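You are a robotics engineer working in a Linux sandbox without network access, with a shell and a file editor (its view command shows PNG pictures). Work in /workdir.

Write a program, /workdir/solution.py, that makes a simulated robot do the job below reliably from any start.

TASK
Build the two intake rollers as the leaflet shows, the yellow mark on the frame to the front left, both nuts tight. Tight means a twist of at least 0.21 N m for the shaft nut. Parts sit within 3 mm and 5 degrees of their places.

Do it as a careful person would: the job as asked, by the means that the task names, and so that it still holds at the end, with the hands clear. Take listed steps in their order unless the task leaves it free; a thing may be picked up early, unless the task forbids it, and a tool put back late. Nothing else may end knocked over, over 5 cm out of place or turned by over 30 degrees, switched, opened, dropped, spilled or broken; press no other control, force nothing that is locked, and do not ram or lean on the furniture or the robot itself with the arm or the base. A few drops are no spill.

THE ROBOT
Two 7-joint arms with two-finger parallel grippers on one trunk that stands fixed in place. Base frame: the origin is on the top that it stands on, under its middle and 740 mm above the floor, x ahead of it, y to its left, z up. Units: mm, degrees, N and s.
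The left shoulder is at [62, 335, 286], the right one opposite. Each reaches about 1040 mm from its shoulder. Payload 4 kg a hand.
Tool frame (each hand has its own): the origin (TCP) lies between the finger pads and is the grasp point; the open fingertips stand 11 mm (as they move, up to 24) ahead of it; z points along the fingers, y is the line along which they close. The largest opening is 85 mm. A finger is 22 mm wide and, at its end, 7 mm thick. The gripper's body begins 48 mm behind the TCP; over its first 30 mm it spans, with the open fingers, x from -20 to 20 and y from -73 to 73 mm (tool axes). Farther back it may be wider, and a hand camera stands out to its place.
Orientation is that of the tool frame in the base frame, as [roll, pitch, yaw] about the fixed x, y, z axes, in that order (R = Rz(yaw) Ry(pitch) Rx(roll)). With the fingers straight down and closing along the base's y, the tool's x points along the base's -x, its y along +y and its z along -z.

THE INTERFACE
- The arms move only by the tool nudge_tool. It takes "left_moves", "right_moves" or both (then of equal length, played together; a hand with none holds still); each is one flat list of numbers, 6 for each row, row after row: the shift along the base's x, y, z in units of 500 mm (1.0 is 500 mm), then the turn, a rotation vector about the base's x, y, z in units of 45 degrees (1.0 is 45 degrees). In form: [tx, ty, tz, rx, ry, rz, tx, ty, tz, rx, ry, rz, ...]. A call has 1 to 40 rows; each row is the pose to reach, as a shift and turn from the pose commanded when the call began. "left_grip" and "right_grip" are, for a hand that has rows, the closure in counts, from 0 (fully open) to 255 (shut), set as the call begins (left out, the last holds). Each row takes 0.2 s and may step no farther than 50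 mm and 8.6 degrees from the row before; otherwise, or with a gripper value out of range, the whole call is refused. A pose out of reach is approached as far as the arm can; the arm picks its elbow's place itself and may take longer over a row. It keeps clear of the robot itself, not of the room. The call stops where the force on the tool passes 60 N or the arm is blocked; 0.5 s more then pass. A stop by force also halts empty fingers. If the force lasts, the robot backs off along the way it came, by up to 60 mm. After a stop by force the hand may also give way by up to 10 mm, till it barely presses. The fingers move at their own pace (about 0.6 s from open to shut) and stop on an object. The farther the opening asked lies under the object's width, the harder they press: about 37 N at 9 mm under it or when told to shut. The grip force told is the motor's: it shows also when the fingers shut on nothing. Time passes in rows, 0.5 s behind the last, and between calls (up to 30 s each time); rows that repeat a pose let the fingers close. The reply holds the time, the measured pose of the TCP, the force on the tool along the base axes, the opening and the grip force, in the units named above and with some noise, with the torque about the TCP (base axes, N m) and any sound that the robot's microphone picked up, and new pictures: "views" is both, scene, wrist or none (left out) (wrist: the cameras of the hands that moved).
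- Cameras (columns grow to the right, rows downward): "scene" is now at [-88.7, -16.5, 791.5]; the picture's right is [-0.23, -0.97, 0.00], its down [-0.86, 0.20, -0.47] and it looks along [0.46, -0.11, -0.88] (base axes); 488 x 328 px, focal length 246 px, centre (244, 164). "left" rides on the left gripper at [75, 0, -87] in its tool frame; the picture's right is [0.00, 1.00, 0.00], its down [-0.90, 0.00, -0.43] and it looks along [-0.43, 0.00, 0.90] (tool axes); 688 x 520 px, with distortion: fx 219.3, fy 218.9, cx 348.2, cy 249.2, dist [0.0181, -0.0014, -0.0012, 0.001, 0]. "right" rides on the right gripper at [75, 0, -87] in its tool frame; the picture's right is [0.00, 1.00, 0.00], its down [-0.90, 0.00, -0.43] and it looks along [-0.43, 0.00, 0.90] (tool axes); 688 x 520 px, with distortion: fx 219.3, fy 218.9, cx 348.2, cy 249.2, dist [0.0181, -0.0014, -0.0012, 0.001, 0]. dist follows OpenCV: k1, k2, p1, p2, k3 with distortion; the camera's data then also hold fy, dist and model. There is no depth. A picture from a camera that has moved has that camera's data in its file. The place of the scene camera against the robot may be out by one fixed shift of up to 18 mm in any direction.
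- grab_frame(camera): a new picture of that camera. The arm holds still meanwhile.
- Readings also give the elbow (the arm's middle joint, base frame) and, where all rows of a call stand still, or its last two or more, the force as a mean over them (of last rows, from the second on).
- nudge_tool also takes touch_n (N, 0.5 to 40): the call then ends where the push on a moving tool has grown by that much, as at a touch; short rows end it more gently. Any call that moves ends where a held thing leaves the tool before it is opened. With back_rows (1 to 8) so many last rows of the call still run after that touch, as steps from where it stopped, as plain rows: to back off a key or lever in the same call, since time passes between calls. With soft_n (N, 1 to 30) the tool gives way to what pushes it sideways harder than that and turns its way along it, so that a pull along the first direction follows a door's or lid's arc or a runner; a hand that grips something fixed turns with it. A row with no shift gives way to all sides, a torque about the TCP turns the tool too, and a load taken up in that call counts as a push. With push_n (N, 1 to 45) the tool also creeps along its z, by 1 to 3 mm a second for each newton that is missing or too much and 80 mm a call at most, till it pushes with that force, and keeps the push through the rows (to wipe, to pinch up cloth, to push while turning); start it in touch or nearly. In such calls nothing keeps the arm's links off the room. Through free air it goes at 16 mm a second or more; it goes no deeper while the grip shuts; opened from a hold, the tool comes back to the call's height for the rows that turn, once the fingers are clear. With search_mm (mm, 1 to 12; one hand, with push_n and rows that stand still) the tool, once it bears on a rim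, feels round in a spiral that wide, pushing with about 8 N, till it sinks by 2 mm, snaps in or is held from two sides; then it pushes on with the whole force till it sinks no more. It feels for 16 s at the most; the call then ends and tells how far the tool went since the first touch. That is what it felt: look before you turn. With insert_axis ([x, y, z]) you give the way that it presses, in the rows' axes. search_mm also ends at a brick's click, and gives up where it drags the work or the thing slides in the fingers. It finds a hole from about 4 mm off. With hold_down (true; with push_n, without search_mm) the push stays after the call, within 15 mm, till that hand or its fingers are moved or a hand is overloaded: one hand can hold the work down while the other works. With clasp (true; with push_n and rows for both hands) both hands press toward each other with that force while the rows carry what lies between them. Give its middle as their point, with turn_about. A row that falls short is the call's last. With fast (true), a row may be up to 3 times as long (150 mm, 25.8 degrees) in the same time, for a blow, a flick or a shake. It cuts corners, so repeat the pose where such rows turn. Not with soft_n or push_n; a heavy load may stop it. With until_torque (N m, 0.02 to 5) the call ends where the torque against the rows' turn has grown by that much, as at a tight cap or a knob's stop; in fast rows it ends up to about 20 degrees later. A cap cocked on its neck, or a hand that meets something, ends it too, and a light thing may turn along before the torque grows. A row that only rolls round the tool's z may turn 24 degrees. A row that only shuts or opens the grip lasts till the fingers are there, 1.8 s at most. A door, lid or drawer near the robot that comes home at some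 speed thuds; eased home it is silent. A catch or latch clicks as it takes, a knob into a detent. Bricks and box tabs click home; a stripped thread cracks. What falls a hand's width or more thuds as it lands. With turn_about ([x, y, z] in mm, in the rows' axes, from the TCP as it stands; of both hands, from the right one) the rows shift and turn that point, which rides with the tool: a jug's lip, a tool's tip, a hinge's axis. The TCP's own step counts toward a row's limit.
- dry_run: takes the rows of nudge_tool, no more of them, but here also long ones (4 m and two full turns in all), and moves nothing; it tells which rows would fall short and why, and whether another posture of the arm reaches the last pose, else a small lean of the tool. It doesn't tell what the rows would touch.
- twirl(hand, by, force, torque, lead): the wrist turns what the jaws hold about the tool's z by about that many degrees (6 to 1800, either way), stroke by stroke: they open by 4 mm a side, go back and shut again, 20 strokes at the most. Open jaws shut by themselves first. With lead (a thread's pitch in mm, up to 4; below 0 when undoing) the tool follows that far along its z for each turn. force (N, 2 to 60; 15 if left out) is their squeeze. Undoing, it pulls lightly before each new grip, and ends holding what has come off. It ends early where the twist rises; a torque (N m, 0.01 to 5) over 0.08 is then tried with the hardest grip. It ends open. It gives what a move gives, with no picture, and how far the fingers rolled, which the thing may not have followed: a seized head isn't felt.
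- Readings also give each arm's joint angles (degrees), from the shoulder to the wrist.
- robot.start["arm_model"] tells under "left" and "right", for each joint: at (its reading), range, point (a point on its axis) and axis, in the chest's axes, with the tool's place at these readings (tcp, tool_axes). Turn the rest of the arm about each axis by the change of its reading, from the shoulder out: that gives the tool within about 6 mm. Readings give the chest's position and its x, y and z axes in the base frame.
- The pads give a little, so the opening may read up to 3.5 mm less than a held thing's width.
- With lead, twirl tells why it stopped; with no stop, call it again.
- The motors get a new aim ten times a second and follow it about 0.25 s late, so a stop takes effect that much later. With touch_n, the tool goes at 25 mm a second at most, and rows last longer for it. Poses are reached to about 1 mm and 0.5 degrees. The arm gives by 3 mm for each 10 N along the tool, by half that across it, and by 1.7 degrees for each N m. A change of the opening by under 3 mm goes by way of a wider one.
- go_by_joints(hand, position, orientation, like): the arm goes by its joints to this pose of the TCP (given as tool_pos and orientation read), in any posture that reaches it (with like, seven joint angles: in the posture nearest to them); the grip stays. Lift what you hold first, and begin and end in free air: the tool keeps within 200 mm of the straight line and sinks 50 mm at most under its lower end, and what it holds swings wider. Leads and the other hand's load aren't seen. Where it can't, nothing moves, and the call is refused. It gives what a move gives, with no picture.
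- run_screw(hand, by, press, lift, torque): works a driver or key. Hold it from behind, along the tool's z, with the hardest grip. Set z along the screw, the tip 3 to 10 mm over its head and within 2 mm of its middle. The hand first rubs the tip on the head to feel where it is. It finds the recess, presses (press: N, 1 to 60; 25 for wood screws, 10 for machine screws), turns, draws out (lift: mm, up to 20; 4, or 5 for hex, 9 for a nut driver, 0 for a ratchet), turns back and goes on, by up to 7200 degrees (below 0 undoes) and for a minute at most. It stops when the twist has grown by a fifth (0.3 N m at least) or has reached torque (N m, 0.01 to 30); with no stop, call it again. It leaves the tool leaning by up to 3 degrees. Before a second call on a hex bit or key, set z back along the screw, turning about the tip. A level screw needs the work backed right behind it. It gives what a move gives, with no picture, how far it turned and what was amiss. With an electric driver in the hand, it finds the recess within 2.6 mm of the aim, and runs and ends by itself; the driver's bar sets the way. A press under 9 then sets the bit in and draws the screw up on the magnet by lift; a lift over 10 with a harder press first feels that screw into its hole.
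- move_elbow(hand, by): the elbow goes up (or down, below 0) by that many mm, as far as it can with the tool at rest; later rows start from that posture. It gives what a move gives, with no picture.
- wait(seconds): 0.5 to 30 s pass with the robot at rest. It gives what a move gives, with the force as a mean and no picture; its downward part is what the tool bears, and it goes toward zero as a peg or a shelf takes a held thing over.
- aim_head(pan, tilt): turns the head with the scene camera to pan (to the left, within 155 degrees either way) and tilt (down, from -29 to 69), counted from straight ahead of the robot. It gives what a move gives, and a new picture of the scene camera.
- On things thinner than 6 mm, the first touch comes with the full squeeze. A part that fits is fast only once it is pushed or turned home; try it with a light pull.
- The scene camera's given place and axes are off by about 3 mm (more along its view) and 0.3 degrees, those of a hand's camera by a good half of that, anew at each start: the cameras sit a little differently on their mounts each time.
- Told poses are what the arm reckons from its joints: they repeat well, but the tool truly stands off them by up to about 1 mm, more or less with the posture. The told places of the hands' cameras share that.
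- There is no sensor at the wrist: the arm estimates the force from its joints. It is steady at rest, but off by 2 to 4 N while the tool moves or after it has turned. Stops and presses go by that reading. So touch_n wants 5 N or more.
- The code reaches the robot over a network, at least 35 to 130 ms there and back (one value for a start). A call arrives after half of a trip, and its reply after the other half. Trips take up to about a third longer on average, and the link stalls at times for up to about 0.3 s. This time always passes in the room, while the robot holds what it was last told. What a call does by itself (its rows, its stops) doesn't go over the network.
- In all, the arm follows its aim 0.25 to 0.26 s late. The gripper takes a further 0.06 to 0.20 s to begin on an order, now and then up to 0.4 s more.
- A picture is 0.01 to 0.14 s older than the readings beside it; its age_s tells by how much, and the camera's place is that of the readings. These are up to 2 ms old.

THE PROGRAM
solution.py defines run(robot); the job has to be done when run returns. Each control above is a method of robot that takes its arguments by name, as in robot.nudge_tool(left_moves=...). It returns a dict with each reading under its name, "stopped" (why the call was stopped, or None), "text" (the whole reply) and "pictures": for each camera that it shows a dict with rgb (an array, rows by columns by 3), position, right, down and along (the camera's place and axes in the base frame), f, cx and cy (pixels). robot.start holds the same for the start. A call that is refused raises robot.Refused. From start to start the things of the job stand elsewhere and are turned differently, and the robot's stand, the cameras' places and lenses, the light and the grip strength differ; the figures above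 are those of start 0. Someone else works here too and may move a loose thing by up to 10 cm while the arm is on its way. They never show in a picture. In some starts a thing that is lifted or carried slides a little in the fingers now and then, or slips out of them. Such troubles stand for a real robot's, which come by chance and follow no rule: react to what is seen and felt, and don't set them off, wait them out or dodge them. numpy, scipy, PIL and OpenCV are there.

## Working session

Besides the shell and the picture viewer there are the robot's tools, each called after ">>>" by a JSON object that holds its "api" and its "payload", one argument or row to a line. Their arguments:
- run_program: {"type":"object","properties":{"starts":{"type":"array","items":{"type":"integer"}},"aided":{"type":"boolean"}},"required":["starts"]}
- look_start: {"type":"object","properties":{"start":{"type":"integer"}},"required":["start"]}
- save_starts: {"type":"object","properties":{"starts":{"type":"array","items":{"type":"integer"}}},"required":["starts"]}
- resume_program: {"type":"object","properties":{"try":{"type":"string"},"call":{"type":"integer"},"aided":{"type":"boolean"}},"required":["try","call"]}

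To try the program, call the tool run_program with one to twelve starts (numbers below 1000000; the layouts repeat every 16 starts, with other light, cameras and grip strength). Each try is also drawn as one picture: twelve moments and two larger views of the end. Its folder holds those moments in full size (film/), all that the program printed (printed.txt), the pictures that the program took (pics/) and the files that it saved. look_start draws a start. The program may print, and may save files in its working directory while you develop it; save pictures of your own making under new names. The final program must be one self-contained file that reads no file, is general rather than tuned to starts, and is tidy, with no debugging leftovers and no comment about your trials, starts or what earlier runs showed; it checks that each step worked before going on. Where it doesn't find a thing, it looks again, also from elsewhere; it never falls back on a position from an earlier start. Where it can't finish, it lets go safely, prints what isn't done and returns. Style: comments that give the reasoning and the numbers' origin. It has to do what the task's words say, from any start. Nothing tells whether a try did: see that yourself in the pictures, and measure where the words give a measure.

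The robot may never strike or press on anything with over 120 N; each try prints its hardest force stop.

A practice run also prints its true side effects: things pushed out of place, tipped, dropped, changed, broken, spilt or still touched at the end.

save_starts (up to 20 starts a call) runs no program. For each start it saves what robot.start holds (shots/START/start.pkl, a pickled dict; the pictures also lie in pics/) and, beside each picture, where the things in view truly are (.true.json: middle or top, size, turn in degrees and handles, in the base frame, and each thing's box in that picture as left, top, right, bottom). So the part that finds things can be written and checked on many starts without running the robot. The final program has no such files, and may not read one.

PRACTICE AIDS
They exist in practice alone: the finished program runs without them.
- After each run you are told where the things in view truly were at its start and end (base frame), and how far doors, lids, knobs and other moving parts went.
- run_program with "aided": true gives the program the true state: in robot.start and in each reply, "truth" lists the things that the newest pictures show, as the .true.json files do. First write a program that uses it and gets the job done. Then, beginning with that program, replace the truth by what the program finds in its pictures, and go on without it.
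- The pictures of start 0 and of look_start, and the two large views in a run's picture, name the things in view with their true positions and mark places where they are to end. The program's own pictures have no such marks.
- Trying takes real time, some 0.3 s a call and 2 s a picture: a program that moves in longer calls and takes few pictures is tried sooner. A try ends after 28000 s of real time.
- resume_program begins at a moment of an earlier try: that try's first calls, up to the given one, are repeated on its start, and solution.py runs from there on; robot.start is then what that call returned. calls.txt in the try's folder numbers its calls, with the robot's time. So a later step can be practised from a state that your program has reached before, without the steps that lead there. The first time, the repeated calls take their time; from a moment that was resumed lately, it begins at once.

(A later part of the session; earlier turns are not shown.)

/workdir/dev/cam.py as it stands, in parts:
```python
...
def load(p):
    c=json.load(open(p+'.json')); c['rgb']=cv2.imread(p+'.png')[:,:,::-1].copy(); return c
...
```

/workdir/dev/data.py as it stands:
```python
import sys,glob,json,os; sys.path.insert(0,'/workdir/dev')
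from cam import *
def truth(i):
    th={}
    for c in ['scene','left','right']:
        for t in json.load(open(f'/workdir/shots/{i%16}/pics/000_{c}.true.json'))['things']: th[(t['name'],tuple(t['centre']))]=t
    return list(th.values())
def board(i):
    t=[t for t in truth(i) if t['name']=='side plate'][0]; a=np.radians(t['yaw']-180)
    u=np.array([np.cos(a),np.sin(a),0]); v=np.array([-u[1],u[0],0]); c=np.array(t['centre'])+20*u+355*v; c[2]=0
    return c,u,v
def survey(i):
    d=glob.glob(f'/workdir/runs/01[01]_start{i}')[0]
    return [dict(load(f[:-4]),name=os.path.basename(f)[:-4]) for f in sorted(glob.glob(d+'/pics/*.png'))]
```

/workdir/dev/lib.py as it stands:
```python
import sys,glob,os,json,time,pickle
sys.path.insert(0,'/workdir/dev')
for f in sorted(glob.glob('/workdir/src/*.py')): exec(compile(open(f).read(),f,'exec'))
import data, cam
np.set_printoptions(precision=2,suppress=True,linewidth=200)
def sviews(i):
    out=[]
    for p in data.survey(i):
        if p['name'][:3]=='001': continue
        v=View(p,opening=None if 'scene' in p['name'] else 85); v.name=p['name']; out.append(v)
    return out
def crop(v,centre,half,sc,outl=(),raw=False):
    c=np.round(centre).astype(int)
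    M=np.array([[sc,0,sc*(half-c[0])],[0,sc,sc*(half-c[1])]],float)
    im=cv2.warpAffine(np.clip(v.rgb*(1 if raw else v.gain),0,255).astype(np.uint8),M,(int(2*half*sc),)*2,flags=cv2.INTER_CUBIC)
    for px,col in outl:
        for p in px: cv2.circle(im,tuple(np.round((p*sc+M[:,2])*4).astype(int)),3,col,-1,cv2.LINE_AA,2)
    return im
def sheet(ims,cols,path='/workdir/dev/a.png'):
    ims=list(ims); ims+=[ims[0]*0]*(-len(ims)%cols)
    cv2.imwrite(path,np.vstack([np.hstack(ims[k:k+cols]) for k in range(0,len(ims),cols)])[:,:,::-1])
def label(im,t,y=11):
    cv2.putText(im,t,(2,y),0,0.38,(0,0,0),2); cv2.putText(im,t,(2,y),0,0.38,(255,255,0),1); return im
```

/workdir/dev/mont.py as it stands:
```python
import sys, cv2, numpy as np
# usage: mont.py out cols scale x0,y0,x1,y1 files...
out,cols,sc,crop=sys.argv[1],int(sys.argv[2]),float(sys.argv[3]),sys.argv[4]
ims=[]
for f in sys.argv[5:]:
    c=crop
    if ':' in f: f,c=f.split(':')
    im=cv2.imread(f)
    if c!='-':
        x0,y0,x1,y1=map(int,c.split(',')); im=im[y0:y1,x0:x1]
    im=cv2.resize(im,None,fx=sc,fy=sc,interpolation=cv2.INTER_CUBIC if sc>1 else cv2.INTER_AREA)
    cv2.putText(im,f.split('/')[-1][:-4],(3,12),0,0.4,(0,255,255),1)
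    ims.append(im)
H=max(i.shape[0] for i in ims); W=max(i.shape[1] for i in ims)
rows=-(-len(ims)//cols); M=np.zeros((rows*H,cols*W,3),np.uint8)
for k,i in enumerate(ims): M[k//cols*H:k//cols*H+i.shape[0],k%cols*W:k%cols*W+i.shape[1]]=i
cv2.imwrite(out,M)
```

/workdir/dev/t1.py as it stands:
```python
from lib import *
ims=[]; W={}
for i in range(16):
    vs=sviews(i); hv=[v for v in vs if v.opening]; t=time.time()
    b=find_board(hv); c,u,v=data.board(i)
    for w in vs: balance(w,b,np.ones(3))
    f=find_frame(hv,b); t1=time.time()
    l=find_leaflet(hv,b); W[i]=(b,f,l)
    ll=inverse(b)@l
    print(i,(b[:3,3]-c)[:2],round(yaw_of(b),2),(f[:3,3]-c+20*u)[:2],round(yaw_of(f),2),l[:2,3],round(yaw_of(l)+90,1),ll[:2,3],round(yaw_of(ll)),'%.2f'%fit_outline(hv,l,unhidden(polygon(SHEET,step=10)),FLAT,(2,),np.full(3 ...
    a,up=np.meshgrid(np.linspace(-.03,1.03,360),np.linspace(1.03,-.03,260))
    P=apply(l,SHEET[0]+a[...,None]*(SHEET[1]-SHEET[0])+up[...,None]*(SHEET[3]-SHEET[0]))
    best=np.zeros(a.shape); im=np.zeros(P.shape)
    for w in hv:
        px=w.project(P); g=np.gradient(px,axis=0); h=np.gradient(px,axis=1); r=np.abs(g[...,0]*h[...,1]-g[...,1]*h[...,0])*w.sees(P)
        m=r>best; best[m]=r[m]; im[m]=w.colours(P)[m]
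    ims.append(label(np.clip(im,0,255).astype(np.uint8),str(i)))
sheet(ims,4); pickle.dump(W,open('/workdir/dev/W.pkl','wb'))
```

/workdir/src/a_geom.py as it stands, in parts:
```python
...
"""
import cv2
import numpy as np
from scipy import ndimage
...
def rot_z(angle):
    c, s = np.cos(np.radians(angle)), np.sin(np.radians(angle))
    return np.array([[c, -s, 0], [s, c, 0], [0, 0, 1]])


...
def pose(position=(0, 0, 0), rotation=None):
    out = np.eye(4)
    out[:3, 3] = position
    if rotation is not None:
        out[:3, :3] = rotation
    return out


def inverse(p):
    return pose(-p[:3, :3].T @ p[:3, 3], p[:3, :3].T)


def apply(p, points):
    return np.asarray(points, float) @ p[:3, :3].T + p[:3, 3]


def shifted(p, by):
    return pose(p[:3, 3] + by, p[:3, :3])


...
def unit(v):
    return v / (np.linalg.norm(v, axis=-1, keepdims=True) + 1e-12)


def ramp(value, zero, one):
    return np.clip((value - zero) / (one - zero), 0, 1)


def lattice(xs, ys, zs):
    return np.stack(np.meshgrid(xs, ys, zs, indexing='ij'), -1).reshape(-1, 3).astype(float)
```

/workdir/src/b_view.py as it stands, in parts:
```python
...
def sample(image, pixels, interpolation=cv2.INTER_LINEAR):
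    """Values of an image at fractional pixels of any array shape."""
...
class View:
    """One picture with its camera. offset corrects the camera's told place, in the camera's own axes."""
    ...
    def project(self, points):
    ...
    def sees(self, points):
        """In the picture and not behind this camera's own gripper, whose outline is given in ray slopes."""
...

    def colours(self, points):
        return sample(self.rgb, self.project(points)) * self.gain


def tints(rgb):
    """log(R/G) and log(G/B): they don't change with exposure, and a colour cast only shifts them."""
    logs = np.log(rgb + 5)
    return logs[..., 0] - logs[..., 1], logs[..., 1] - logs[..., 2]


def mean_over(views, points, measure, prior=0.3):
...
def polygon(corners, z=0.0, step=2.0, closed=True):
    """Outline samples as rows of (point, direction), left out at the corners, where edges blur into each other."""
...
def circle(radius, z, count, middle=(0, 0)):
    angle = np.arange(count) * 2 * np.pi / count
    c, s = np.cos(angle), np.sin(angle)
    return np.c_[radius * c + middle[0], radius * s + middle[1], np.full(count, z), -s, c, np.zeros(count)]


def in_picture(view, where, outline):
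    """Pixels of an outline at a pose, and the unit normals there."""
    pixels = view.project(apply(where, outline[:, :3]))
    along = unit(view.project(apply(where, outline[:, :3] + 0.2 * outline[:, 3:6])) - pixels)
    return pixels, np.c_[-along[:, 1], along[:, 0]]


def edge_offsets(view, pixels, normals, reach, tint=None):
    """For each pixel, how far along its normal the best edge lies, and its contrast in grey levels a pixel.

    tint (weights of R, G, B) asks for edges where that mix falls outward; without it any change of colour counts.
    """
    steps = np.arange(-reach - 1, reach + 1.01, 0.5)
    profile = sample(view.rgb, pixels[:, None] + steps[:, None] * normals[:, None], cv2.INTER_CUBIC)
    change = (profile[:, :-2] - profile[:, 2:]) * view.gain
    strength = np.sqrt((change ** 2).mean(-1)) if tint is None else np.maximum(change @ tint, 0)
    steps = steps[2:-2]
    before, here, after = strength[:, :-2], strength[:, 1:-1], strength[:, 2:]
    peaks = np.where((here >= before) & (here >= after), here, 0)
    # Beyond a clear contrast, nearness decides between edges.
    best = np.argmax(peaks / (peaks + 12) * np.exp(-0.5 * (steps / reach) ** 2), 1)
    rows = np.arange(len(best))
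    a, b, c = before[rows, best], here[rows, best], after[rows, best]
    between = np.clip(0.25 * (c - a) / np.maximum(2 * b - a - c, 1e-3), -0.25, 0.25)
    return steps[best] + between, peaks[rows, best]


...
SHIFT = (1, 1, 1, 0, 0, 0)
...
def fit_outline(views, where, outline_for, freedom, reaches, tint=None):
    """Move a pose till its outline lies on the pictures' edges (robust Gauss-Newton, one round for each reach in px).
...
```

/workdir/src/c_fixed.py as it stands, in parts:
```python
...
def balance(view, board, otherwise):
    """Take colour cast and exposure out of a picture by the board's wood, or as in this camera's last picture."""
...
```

View /workdir/start0/pics/000_scene.png

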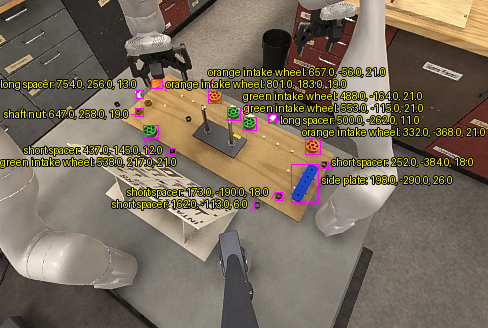

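View /workdir/dev/a.png

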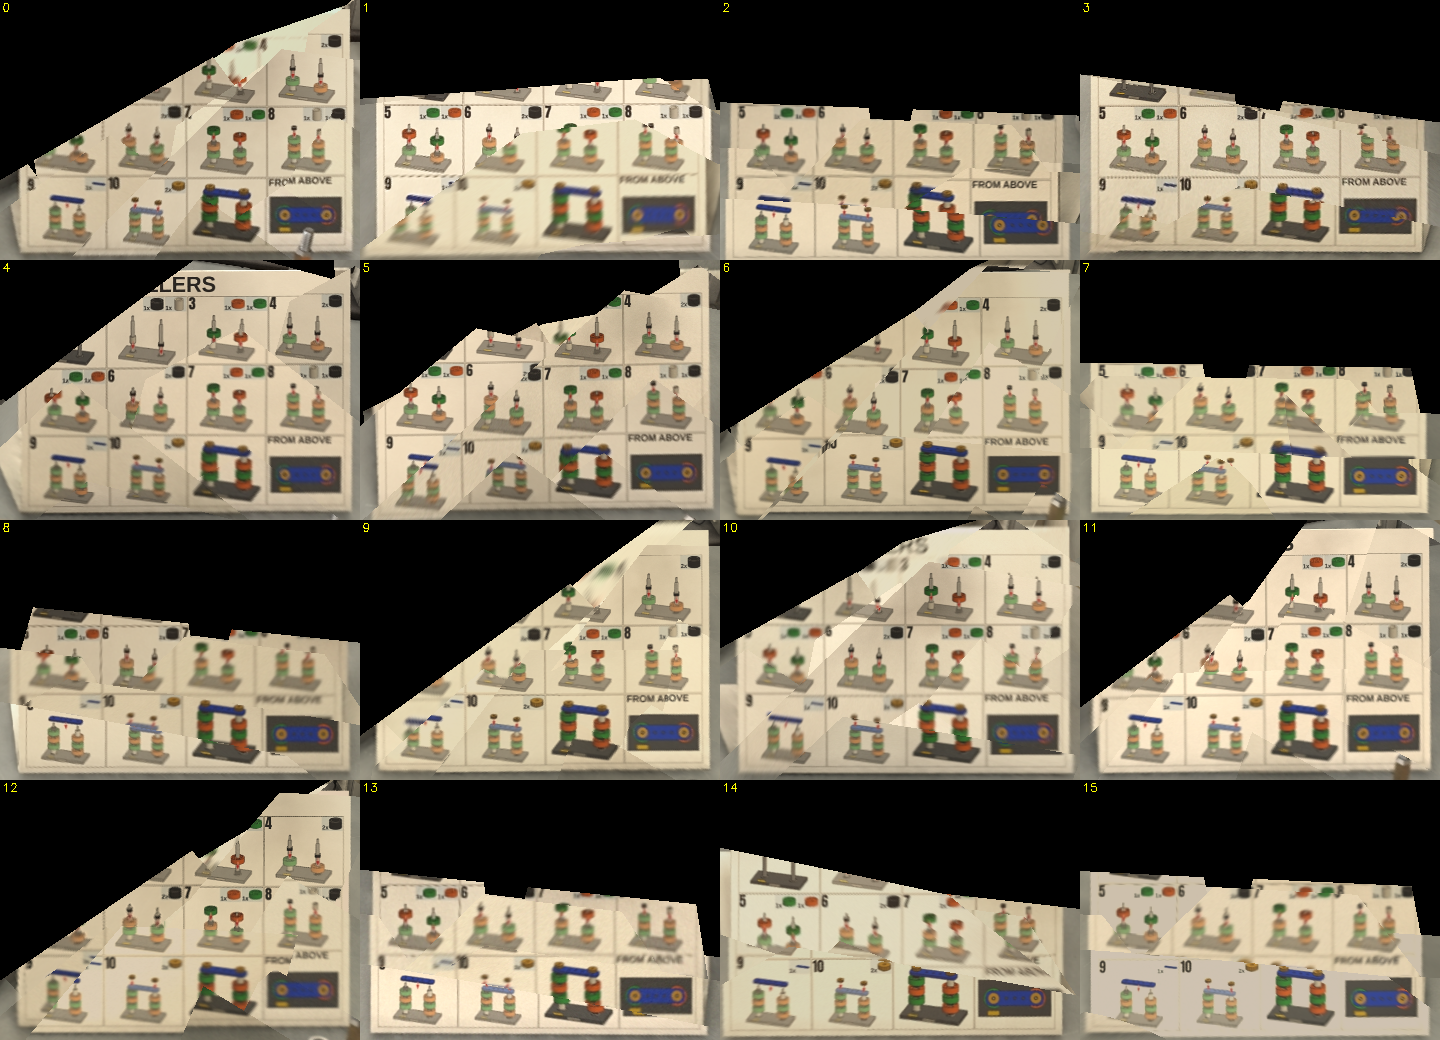

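```bash
cd /workdir; for d in 004 005 006 007 008 009; do echo $d $(ls runs/${d}_start1/pics | grep png | tr '\n' ' '); done
```

```text
004 000_left.png 000_right.png 000_scene.png 006_right.png 008_right.png 010_right.png 012_right.png 015_right.png 017_right.png 019_right.png 021_right.png 023_right.png 025_right.png 028_right.png 030_right.png 033_right.png 035_right.png 037_right.png 041_right.png 046_right.png 048_right.png 050_right.png 052_right.png 055_right.png
005 000_left.png 000_right.png 000_scene.png 004_left.png 006_left.png 008_left.png 011_left.png 014_left.png 016_left.png 021_right.png 023_right.png 024_left.png 027_right.png 028_left.png 035_right.png 037_right.png 039_right.png 045_left.png 050_left.png 053_left.png 055_left.png
006 055_left.png 075_left.png 091_left.png 094_left.png 097_left.png 099_left.png 103_left.png 108_left.png 112_left.png 114_left.png
007 119_right.png 121_right.png 123_right.png 125_right.png 127_left.png 130_left.png 132_left.png 134_left.png 137_left.png
008 118_left.png 151_left.png 153_left.png
009 155_left.png 157_left.png 159_left.png 164_left.png 167_left.png 171_left.png 175_left.png 177_left.png 180_left.png 183_left.png 186_left.png
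```

```bash
cd /workdir; python3 dev/mont.py dev/a.png 3 2.2 238,130,458,330 runs/005_start1/pics/0{45,50,53}_left.png runs/006_start1/pics/{091,097,099,103,108,112}_left.png
```

```text
(no output)
```

View /workdir/dev/a.png

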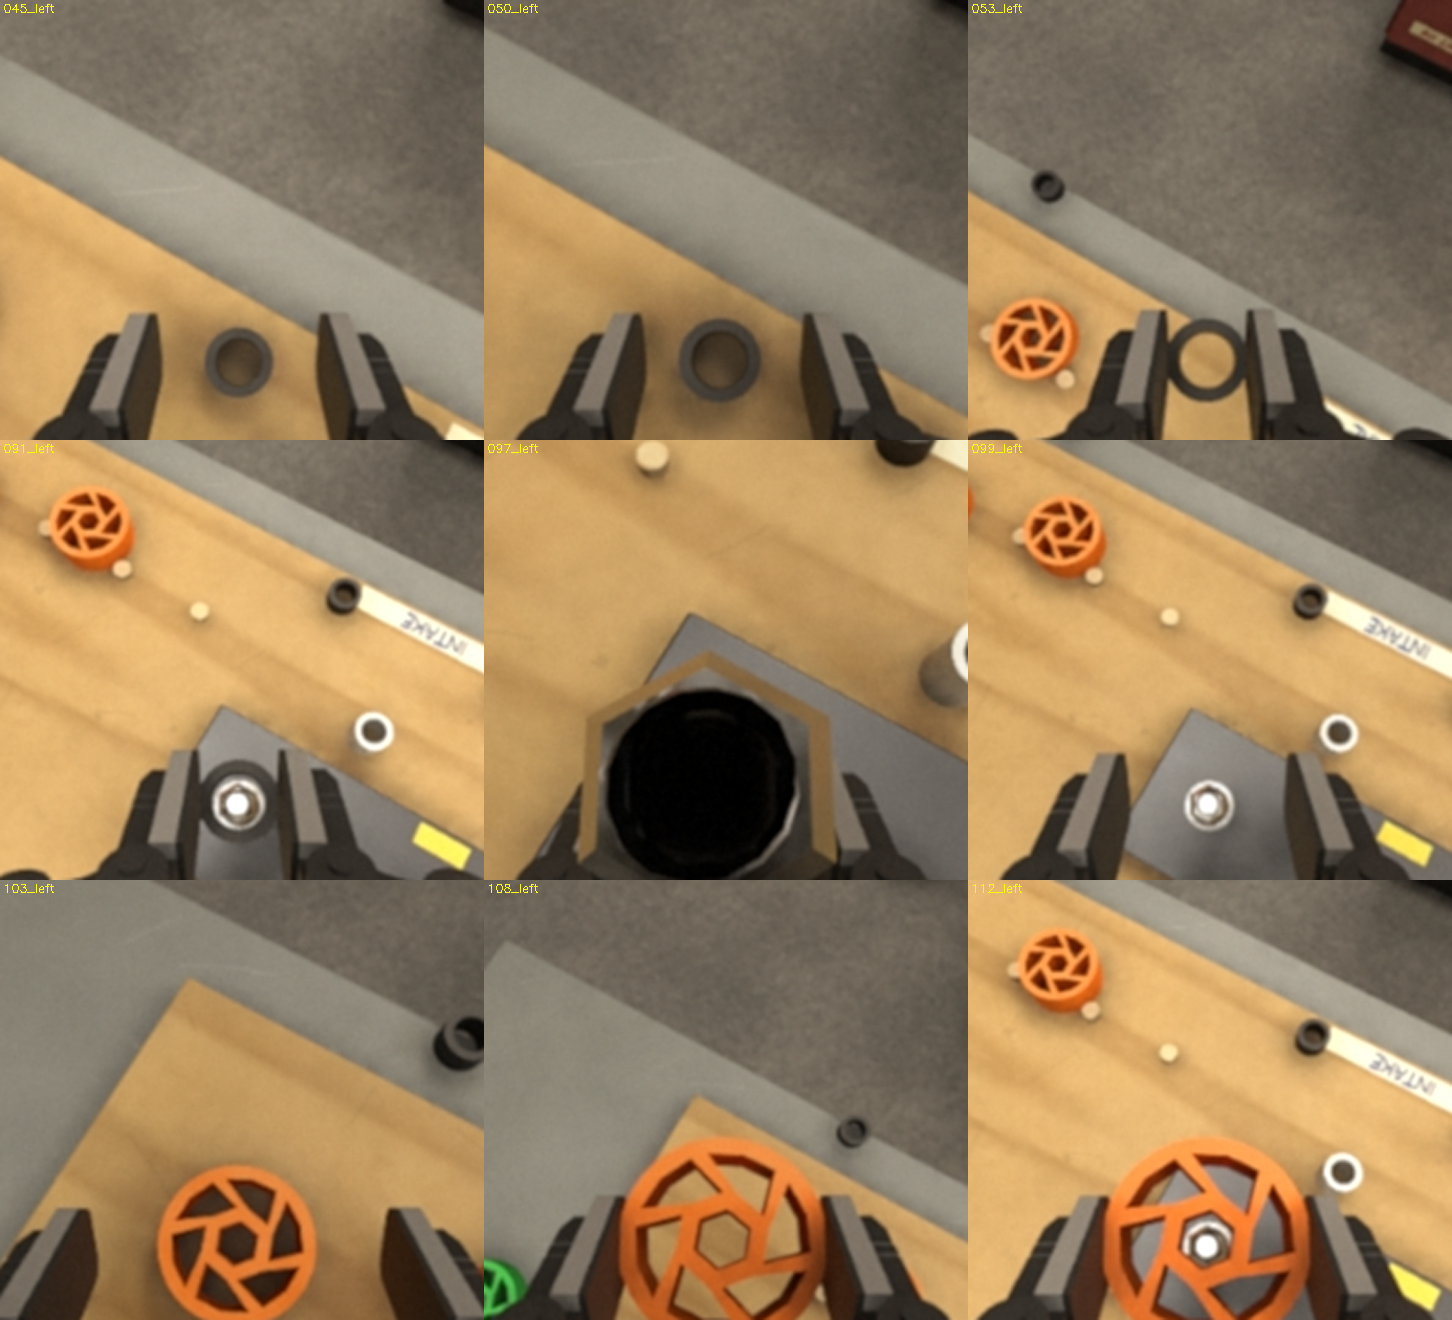

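```bash
cd /workdir/dev; cat > t2.py <<'E'
from lib import *
ims=[]
CAM=dict(position=[75,0,-87],right=[0,1,0],down=[-0.9035,0,-0.4286],along=[-0.4286,0,0.9035])
for i in (0,3,7):
  s=pickle.load(open(f'/workdir/shots/{i}/start.pkl','rb'))
  for h in ('left',):
    T=pose(s[h+'_tool_pos'],Rotation.from_euler('xyz',s[h+'_orientation'],degrees=True).as_matrix())
    v0=View(s['pictures'][h]); print(apply(inverse(T),v0.position),(v0.axes@T[:3,:3]).round(4).tolist(),s[h+'_opening'],{k:v for k,v in s['pictures'][h].items() if k!='rgb'})
    vs=[v for v in sviews(i) if h in v.name]
    v0.rgb=np.mean([v.rgb for v in vs],0)
    for sg in (-1,1):
        o=np.vstack([polygon([(11,sg*42.6,11),(11,sg*49.6,11),(11,sg*49.6,-26.5),(11,sg*42.6,-26.5)]),polygon([(11,sg*42.6,11),(-11,sg*42.6,11),(-11,sg*42.6,-26.5)],closed=False)])
        px=v0.project(apply(T,o[:,:3]))
        ims.append(crop(v0,px.mean(0),40,6,[(px,(255,0,0))]))
sheet(ims,3)
E
python3 t2.py
```

```text
[ 74.9   -0.16 -87.  ] [[0.0007, 1.0, 0.0003], [-0.9036, 0.0008, -0.4284], [-0.4284, -0.0001, 0.9036]] 85.2 {'position': array([378. ,  77.7, 408.1]), 'right': array([ 0.,  1., -0.]), 'down': array([ 0.9 , -0.  ,  0.43]), 'along': array([ 0.43, -0.  , -0.9 ]), 'f': 219.3, 'cx': 348.2, 'cy': 249.2, 'fy': 218.9, 'dist': array([ 0.02, -0.  , -0.  ,  0.  ,  0.  ]), 'model': 'radial', 'age_s': 0.102}
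[ 75.    0.2 -87. ] [[-0.0006, 1.0, 0.0002], [-0.9026, -0.0005, -0.4304], [-0.4304, -0.0005, 0.9026]] 85.2 {'position': array([409.6, 398.2, 448.5]), 'right': array([ 0.,  1., -0.]), 'down': array([ 0.9 , -0.  ,  0.43]), 'along': array([ 0.43, -0.  , -0.9 ]), 'f': 219.3, 'cx': 348.2, 'cy': 249.2, 'fy': 218.9, 'dist': array([ 0.02, -0.  , -0.  ,  0.  ,  0.  ]), 'model': 'radial', 'age_s': 0.049}
[ 75.2   0.4 -86.7] [[0.0007, 1.0, 0.0012], [-0.9029, 0.0012, -0.4299], [-0.4299, -0.0007, 0.9029]] 85.3 {'position': array([381.7, 350.2, 386.3]), 'right': array([-0.,  1., -0.]), 'down': array([0.9 , 0.  , 0.43]), 'along': array([ 0.43, -0.  , -0.9 ]), 'f': 219.3, 'cx': 348.2, 'cy': 249.2, 'fy': 218.9, 'dist': array([ 0.02, -0.  , -0.  ,  0.  ,  0.  ]), 'model': 'radial', 'age_s': 0.025}
```

View /workdir/dev/a.png

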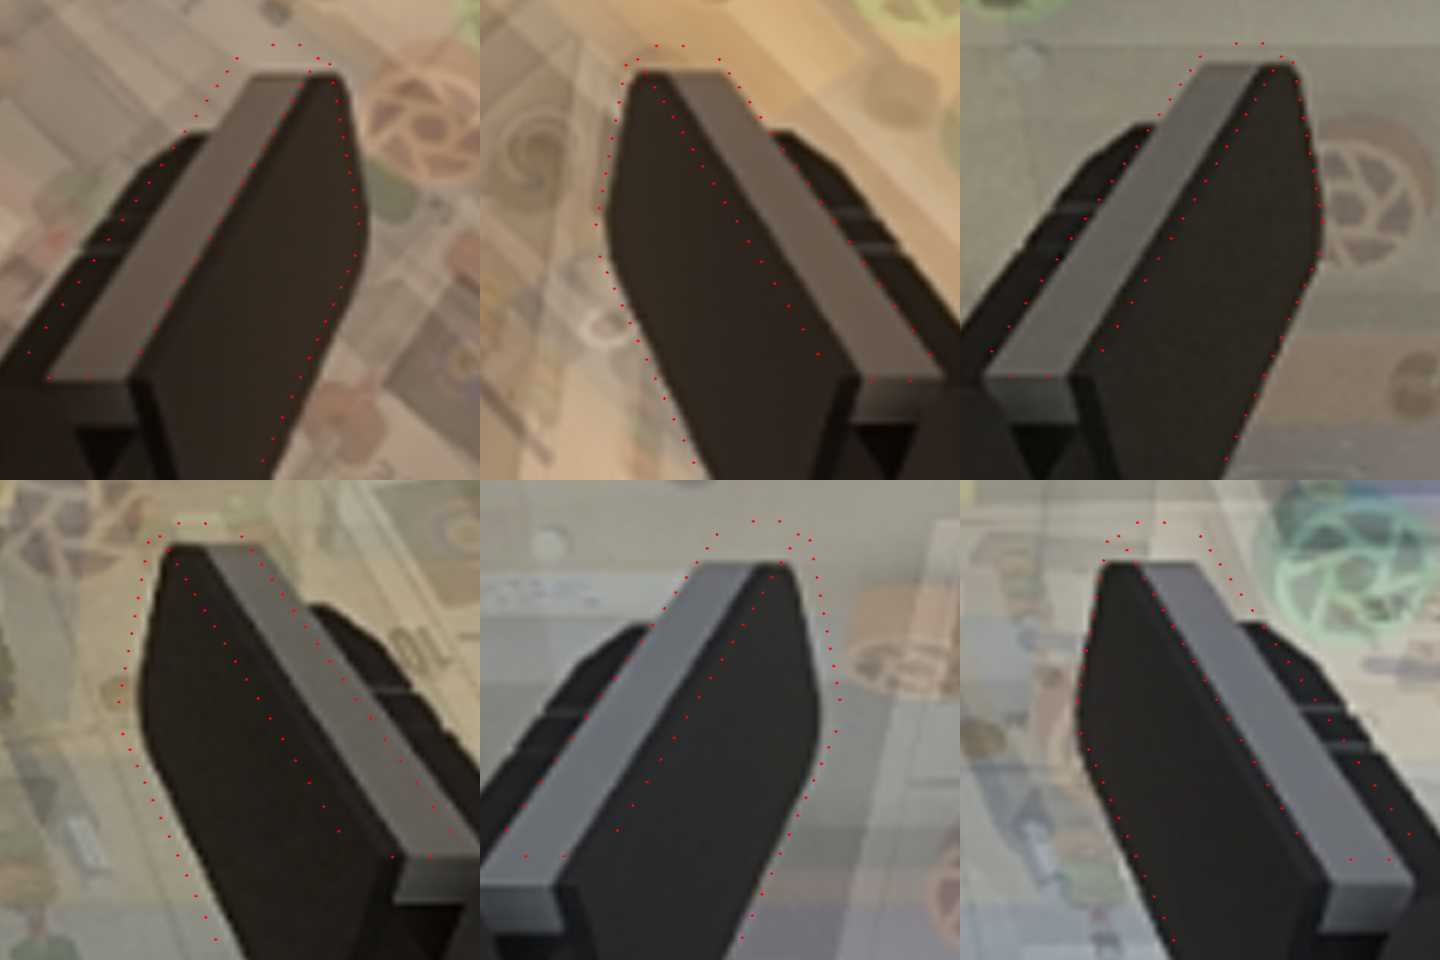

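```bash
cd /workdir; python3 - <<'E'
s=open('src/b_view.py').read()
s=s.replace('''    def colours(self, points):
        return sample(self.rgb, self.project(points)) * self.gain
''','''    def colours(self, points):
        return sample(self.rgb, self.project(points)) * self.gain

    @cached_property
    def edges(self):
        """Direction of the colour gradient as a doubled angle, so of either sign; of length near 1 on a clear edge."""
        gx, gy = (cv2.Sobel(self.rgb, -1, *order, scale=1 / 8) for order in ((1, 0), (0, 1)))
        xx, xy, yy = (gx * gx).mean(-1), (gx * gy).mean(-1), (gy * gy).mean(-1)
        return np.dstack([xx - yy, 2 * xy]) / (cv2.dilate(xx + yy, np.ones((3, 3))) + 30)[..., None]
''')
s=s.replace('''def edge_offsets(''','''def edge_match(view, where, outline, shifts):
    """How well an outline lies on edges (-1 to 1), for each of some small shifts of its pose."""
    if len(outline) < 6:
        return np.zeros(len(shifts))
    _, normals = in_picture(view, where, outline)
    doubled = np.c_[normals[:, 0] ** 2 - normals[:, 1] ** 2, 2 * normals[:, 0] * normals[:, 1]]
    pixels = view.project(apply(where, outline[:, :3]) + shifts[:, None])
    return (sample(view.edges, pixels) * doubled).sum(-1).mean(-1)


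def edge_offsets(''')
open('src/b_view.py','w').write(s)
s=open('src/a_geom.py').read()
s=s.replace('import cv2\n','from functools import cached_property\n\nimport cv2\n',1)
open('src/a_geom.py','w').write(s)
E
cd dev; cat > t2.py <<'E'
from lib import *
def pads(p):
    L=[]
    for sg in (-1,1):
        y=lambda d: sg*(42.6+d)
        L+=[polygon([(11,y(p[0]),5),(11,y(p[0]),-26)],closed=False,step=1.5),polygon([(11,y(p[1]),5),(11,y(p[1]),-26)],closed=False,step=1.5),
            polygon([(11,y(1.3),p[2]),(11,y(7.5),p[2])],closed=False,step=.7),polygon([(6,y(0),p[3]),(-6,y(0),p[3])],closed=False,step=1.5),polygon([(p[4],y(0),5),(p[4],y(0),-22)],closed=False,step=1.5),
            polygon([(10.5,y(.5),p[5]),(10.5,y(7.5),p[5])],closed=False,step=.7)]
    return np.vstack(L),np.concatenate([[k%6]*len(l) for k,l in enumerate(L)])
D=[]
for i in range(16):
  s=pickle.load(open(f'/workdir/shots/{i}/start.pkl','rb'))
  for h in ('left','right'):
    T=pose(s[h+'_tool_pos'],Rotation.from_euler('xyz',s[h+'_orientation'],degrees=True).as_matrix())
    v0=View(s['pictures'][h]); v0.rgb=np.mean([v.rgb for v in sviews(i) if h in v.name],0)
    v0.position=np.array([75,0,-87.]); c,sn=np.cos(np.radians(25.42)),np.sin(np.radians(25.42)); v0.axes=np.array([[0,1,0],[-c,0,-sn],[-sn,0,c]])
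    D.append((v0,apply(inverse(T),s['pictures'][h]['position']),np.degrees(np.arcsin((s['pictures'][h]['along']@T[:3,:3])[0]))))
print(np.mean([d[1] for d in D],0),np.mean([d[2] for d in D]))
for p in eval(sys.argv[1]):
  o,idx=pads(p); R=[];O=[];S=[]
  for v0,_,_ in D:
    sh=lattice(*[np.arange(-6,6.1,.75)]*3); sc=edge_match(v0,pose(),o[::2],sh)
    w,share=fit_outline([v0],pose(sh[sc.argmax()]),lambda v,w:o,SHIFT,(2,1.5,1.5))
    off,c=edge_offsets(v0,*in_picture(v0,w,o),1.5); n=len(o)//2
    R.append([np.median(off[:n][idx[:n]==k]) for k in range(6)]+[np.median(off[n:][idx[n:]==k]) for k in range(6)]); O.append(w[:3,3]); S.append(share)
  print(p,'\n res',np.mean(R,0),'\n sd ',np.std(R,0),'\n off',np.mean(O,0),np.std(O,0),np.abs(O).max(0),min(S),np.mean(S))
E
python3 t2.py "[(1.3,7.5,-26.5,11,-11,8),(1.2,7.4,-26.5,10.8,-11,8)]"
```

```text
[ 75.06   0.04 -87.03] -25.47761261700177
(1.3, 7.5, -26.5, 11, -11, 8) 
 res [ 0.02 -0.06  0.03 -0.04 -0.03  0.06 -0.01 -0.4  -0.08  0.01  0.01 -0.08] 
 sd  [0.08 0.45 0.31 0.17 0.1  0.27 0.1  0.38 0.26 0.15 0.13 0.22] 
 off [-0.   -0.03 -0.29] [1.44 0.97 1.59] [4.27 2.18 3.54] 0.6957793112463306 0.7487979627507686
(1.2, 7.4, -26.5, 10.8, -11, 8) 
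 res [ 0.1  -0.09 -0.02 -0.23 -0.11 -0.01 -0.09 -0.33 -0.02  0.21  0.09  0.  ] 
 sd  [0.09 0.52 0.32 0.18 0.11 0.27 0.11 0.36 0.25 0.17 0.14 0.2 ] 
 off [ 0.08 -0.03 -0.35] [1.44 0.97 1.6 ] [4.16 2.17 3.58] 0.6925987081771621 0.7353439596739064
```

```bash
cd /workdir; cat >> src/c_fixed.py <<'E'
def pad_outline(side):
    """Edges of a fully open finger's pad in tool axes: the grey carrier's side and the rubber face (22 x 37.5 mm)."""
    lines = [((11, 1.3, 5), (11, 1.3, -26)), ((11, 1.3, -26.5), (11, 7.5, -26.5)), ((10.5, 0.5, 8), (10.5, 7.5, 8)),
             ((6, 0, 11), (-6, 0, 11)), ((-11, 0, 5), (-11, 0, -22))]
    return np.vstack([polygon(np.add(line, (0, 42.6, 0)) * (1, side, 1), step=1, closed=False) for line in lines])


def mount_offset(pictures, tool):
    """Where a hand camera truly sits against its told place, from its own open fingers. The pictures are averaged,
    which washes the background out; tool is the pose at the last of them."""
    view = View(dict(pictures[-1], rgb=np.mean([picture['rgb'] for picture in pictures], 0)))
    outline = np.vstack([pad_outline(-1), pad_outline(1)])
    shifts = lattice(*[np.arange(-7, 7.1, 0.7)] * 3)
    guess = shifted(tool, shifts[edge_match(view, tool, outline[::2], shifts).argmax()])
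    seen, share = fit_outline([view], guess, lambda *_: outline, SHIFT, (2, 1.5, 1.5))
    return view.axes @ (tool[:3, 3] - seen[:3, 3]) if share > 0.4 else np.zeros(3)


E
cd dev; cat > t3.py <<'E'
from lib import *
ims=[]
def rect(v,w,z,half=28,res=.08):
    s=np.arange(-half,half,res)+res/2; X,Y=np.meshgrid(s,-s)
    return sample(v.rgb,v.project(apply(w,np.dstack([X,Y,X*0+z]))),cv2.INTER_CUBIC)
for f in ['006_start1/pics/108_left','006_start1/pics/103_left']:
    v=View(cam.load('/workdir/runs/'+f)); print(v.position)
    ztop=31.05 if '103' in f else v.position[2]-125
    c=cam.onz(cam.load('/workdir/runs/'+f),[(346,294)],ztop)[0]
    w,sh=fit_outline([v],pose(c),lambda v,w:circle(25.4,0,80),SLIDE if '103' in f else SHIFT,(4,3,2,2)); print(w[:3,3],sh)
    im=np.mean([rect(v,w@pose(rotation=rot_z(60*k)),0) for k in range(6)],0)
    im=np.clip(im,0,255).astype(np.uint8)
    for r in (5,10,15,20,25): cv2.circle(im,(350,350),int(r/.08),(0,0,255),1)
    for a in range(0,360,30): cv2.line(im,(350,350),(int(350+350*np.cos(np.radians(a))),int(350-350*np.sin(np.radians(a)))),(0,0,255),1)
    ims.append(im)
sheet(ims,2)
E
python3 t3.py
```

```text
[580.6 417.6 343.9]
[582.09 419.96 224.43] 0.8771202602402169
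[580.3 417.8 193.5]
[580.6  419.91  31.05] 0.4386598310793303
```

View /workdir/dev/a.png

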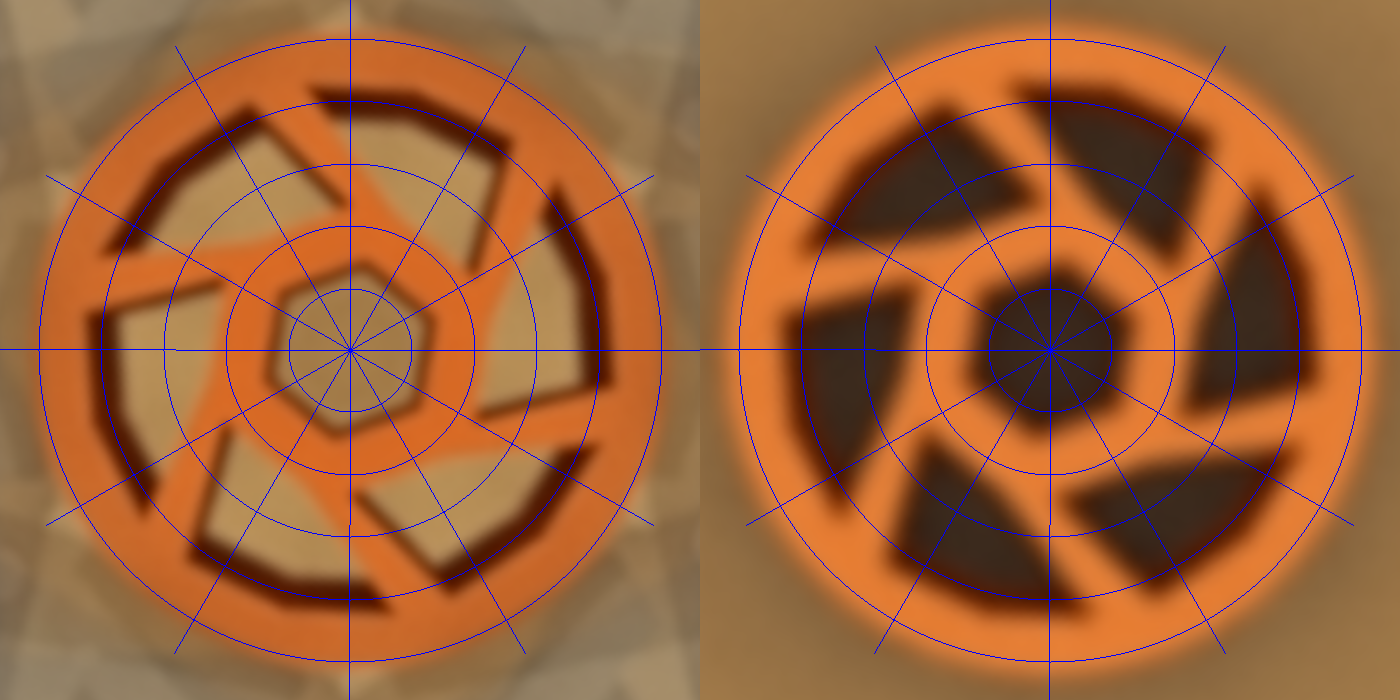

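```bash
cd /workdir; cat > src/d_shape.py <<'E'
# ---------------------------------------------------------------------------------------------------------------------
# What the parts look like
# ---------------------------------------------------------------------------------------------------------------------

def polar(radii, angles):
    return np.asarray(radii, float).reshape(-1, 1) * np.c_[np.cos(np.radians(angles)), np.sin(np.radians(angles))]


class Shape:
    """A part as a prism along z about its middle: a rim and holes, each an outline."""

    CELL, SPAN = 0.2, 80.0      # of the raster that tells where there is material

    def __init__(self, height, rim, holes):
        self.height, self.rim, self.section = height, rim, np.vstack([rim, *holes])
        solid = np.zeros((int(2 * self.SPAN / self.CELL),) * 2, np.uint8)
        for outline, value in [(rim, 1)] + [(hole, 0) for hole in holes]:
            cv2.fillPoly(solid, [self.cells(outline)], value)
        self.solid = cv2.erode(solid, np.ones((3, 3))) > 0

    def cells(self, points):
        return np.round((np.clip(points[..., :2], -79, 79) + self.SPAN) / self.CELL).astype(np.int32)

    def outline(self, view, where):
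        """The edges of both faces that the part itself doesn't hide, and the two lines where its side turns away."""
        eye = apply(inverse(where), view.position)
        lift = np.array([0, 0, np.copysign(self.height / 2, eye[2]), 0, 0, 0])
        rows = np.vstack([self.section + lift, self.section - lift])
        probes = rows[:, None, :3] + unit(eye - rows[:, None, :3]) * np.arange(1, 36, 1.5)[:, None]
        cells = self.cells(probes)
        hidden = (self.solid[cells[..., 1], cells[..., 0]] & (np.abs(probes[..., 2]) < self.height / 2)).any(1)
        near, far = ~hidden.reshape(2, -1)
        # A wall seen edge-on gives one edge in the picture, that against the background.
        pixels = view.project(apply(where, rows[:, :3])).reshape(2, -1, 2)
        merged = near & far & (np.linalg.norm(pixels[0] - pixels[1], axis=1) < 1.5)
        on_rim = np.arange(len(near)) < len(self.rim)
        sight = eye[:2] - self.rim[:, :2]
        faces = sight[:, 0] * self.rim[:, 4] > sight[:, 1] * self.rim[:, 3]
        turning = (self.rim + np.roll(self.rim, 1, 0))[faces != np.roll(faces, 1), :2] / 2
        count = int(self.height / 2 * np.linalg.norm(eye[:2]) / np.linalg.norm(eye))
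        sides = [(x, y, self.height * ((i + 0.5) / count - 0.5), 0, 0, 1) for x, y in turning for i in range(count)]
        rows = np.vstack([rows[np.r_[near & ~(merged & ~on_rim), far & ~(merged & on_rim)]], *sides])
        return rows[view.sees(apply(where, rows[:, :3]))]

    def corners(self, where):
        """Points on the rims of both faces."""
        rim = self.rim[::2, :3]
        return apply(where, np.vstack([rim + UP * self.height / 2, rim - UP * self.height / 2]))


def wheel_shape():
    """x points to a corner of the bore. The six windows between the slanted spokes have five corners each."""
    window = np.array([(11.6, -49.3), (21.7, -28.7), (21.8, -4.7), (21.9, 19.2), (11.7, -9.7)])
    holes = [polygon(polar(window[:, 0], window[:, 1] + angle), step=2.2) for angle in range(0, 360, 60)]
    bore = polygon(polar(7.45, np.arange(0, 360, 60)), step=1.5)
    return Shape(HEIGHT['green'], circle(RADIUS['green'], 0, 60), holes + [bore])


def plate_shape():
    corner = 12.0
    middles = np.array([(1, 1), (-1, 1), (-1, -1), (1, -1)]) * np.subtract(PLATE_HALF, corner)
    rim = np.vstack([middle + polar(corner, 90 * i + np.array([0, 30, 60, 90])) for i, middle in enumerate(middles)])
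    return Shape(HEIGHT['plate'], polygon(rim, step=3), [circle(BORE['plate'], 0, 16, (0, y)) for y in PLATE_HOLES])


SHAPES = {kind: Shape(HEIGHT[kind], circle(RADIUS[kind], 0, 36), [circle(BORE[kind], 0, 24)])
          for kind in ('short', 'long', 'nut')}
SHAPES.update(green=wheel_shape(), orange=wheel_shape(), plate=plate_shape())


def likeness(kind, rgb, ground):
    """How much a colour looks like a part of that kind (0 to 1). Black and white count against the ground's colour,
    since glare and shade change the grey table by more than they differ from it."""
    red, yellow = tints(rgb)
    if kind == 'green':
        return ramp(red, -0.15, -0.35) * ramp(yellow, 0.15, 0.35)
    if kind == 'orange':
        return ramp(red, 0.30, 0.42) * ramp(red - 0.5 * yellow, -0.06, 0.06)
    if kind == 'plate':
        return ramp(yellow, -0.15, -0.4)
    if kind == 'nut':
        return ramp(yellow, 0.62, 0.85) * ramp(red, 0.08, 0.18) * ramp(red - 0.5 * yellow, 0.0, -0.1)
    if kind == 'short':
        return ramp(rgb.max(-1) / ground.max(-1), 0.8, 0.55) * ramp(np.abs(red - 0.15), 0.4, 0.25)
    return ramp(rgb[..., 2] / ground[..., 2], 1.06, 1.3) * ramp(np.hypot(red - 0.06, yellow - 0.12), 0.3, 0.18)


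E
cd dev; cat > t3.py <<'E'
from lib import *
from scipy.optimize import least_squares
V=[View(cam.load('/workdir/runs/'+f)) for f in ['006_start1/pics/108_left','006_start1/pics/103_left','006_start1/pics/112_left']]
def model(p):
    win=np.array(p[:10]).reshape(5,2); L=[]
    for a in range(0,360,60):
        c=polar(win[:,0],win[:,1]+a); c=np.c_[c,np.zeros(5)]
        for k in range(5):
            for t in (.3,.4,.5,.6,.7): L.append(np.r_[c[k]+(c[(k+1)%5]-c[k])*t,unit(c[(k+1)%5]-c[k])])
    c=np.c_[polar(p[10],np.arange(0,360,60)),np.zeros(6)]
    for k in range(6):
        for t in np.linspace(.25,.75,8): L.append(np.r_[c[k]+(c[(k+1)%6]-c[k])*t,unit(c[(k+1)%6]-c[k])])
    return np.array(L)
for v,c in zip(V[:2],[(582.1,420.0,221.5),(580.6,419.9,31.05)]):
    x=np.array([11.6,-49.3,21.7,-28.7,21.8,-4.7,21.9,19.2,11.7,-9.7,7.45,c[0],c[1],21])
    W=lambda x:pose((x[11],x[12],c[2]),rot_z(x[13]))
    for it in range(4):
        px,n=in_picture(v,W(x),model(x)); off,con=edge_offsets(v,px,n,1.5,np.array([-1,0,0.])); tgt=px+off[:,None]*n
        r=least_squares(lambda x:((in_picture(v,W(x),model(x))[0]-tgt)*n).sum(1),x,loss='soft_l1',f_scale=.3); x=r.x
    print(x,np.std(r.fun))
E
python3 t3.py; grep -n "108\|10[4-7]" /workdir/runs/006_start1/calls.txt | cut -c1-200 | head
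```

```text
[ 12.26 -49.28  21.87 -28.93  21.82  -4.98  21.67  15.88  12.18  -7.16   7.77 581.97 419.87  20.39] 0.32441025216817704
[ 11.82 -49.11  21.68 -28.09  21.66  -3.61  21.59  18.46  12.23  -7.71   7.23 581.11 420.45  20.53] 0.1203423653214619
77:77 108.1 s nudge_tool
78:78 108.2 s grab_frame
```

```bash
cd /workdir; sed -i 's/\[(11.6, -49.3), (21.7, -28.7), (21.8, -4.7), (21.9, 19.2), (11.7, -9.7)\]/[(11.9, -49.2), (21.7, -28.4), (21.7, -4.2), (21.65, 17.8), (12.2, -7.5)]/; s/polar(7.45,/polar(7.5,/' src/d_shape.py
cd dev; cat > t4.py <<'E'
from lib import *
W=pickle.load(open('W.pkl','rb'))
print(data.truth(4)[:4])
ims=[]
for i in (0,1,4,8,10,12):
    b,f,l=W[i]; vs=[v for v in sviews(i) if v.opening]
    for v in vs: balance(v,b,np.ones(3))
    xs,ys=np.arange(-650,300,2.),np.arange(-700,700,2.)
    P=apply(b,lattice(xs,ys,[5])).reshape(len(xs),-1,3); tot=0;cnt=1e-6
    for v in vs:
        w=v.sees(P)*(400/np.linalg.norm(P-v.position,axis=-1))**8; tot=tot+w[...,None]*v.colours(P); cnt=cnt+w[...,None]
    im=np.clip(tot/cnt,0,255).astype(np.uint8)
    for t in data.truth(i):
        p=apply(inverse(b),t['centre']); cv2.circle(im,(int((p[1]+700)/2),int((p[0]+650)/2)),16,(255,0,255),1)
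    for q in [(60,330,0),(60,-330,0),(-50,0,0)]:
        p=apply(inverse(b),q); cv2.circle(im,(int((p[1]+700)/2),int((p[0]+650)/2)),25,(0,255,255),1)
    ims.append(label(im,str(i)))
sheet(ims,2)
A=np.array([apply(inverse(W[i][0]),t['centre']) for i in range(16) for t in data.truth(i) if 'leaf' not in t['name']]); print(A.min(0),A.max(0))
print({t['name'] for i in range(16) for t in data.truth(i)})
E
python3 t4.py
```

```text
[{'name': 'long spacer', 'centre': [141.0, -294.0, 13.0], 'size': [22.0, 22.0, 25.0], 'yaw': 124.0, 'tilt': 0, 'foot_top_z': [0.0, 25.0]}, {'name': 'green intake wheel', 'centre': [329.0, -330.0, 21.0], 'size': [51.0, 50.0, 19.0], 'yaw': -136.0, 'tilt': 0, 'foot_top_z': [12.0, 31.0], 'box': [296, 68, 340, 121]}, {'name': 'short spacer', 'centre': [613.0, 93.0, 18.0], 'size': [22.0, 22.0, 13.0], 'yaw': -139.0, 'tilt': 0, 'foot_top_z': [12.0, 24.0], 'box': [556, 279, 576, 294]}, {'name': 'orange intake wheel', 'centre': [759.0, 329.0, 10.0], 'size': [51.0, 50.0, 19.0], 'yaw': 124.0, 'tilt': 0, 'foot_top_z': [0.0, 19.0], 'box': [630, 331, 672, 356]}]
[-286.94 -451.54    6.  ] [179.96 469.59  26.  ]
{'short spacer', 'long spacer', 'green intake wheel', 'side plate', 'orange intake wheel', 'shaft nut'}
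```

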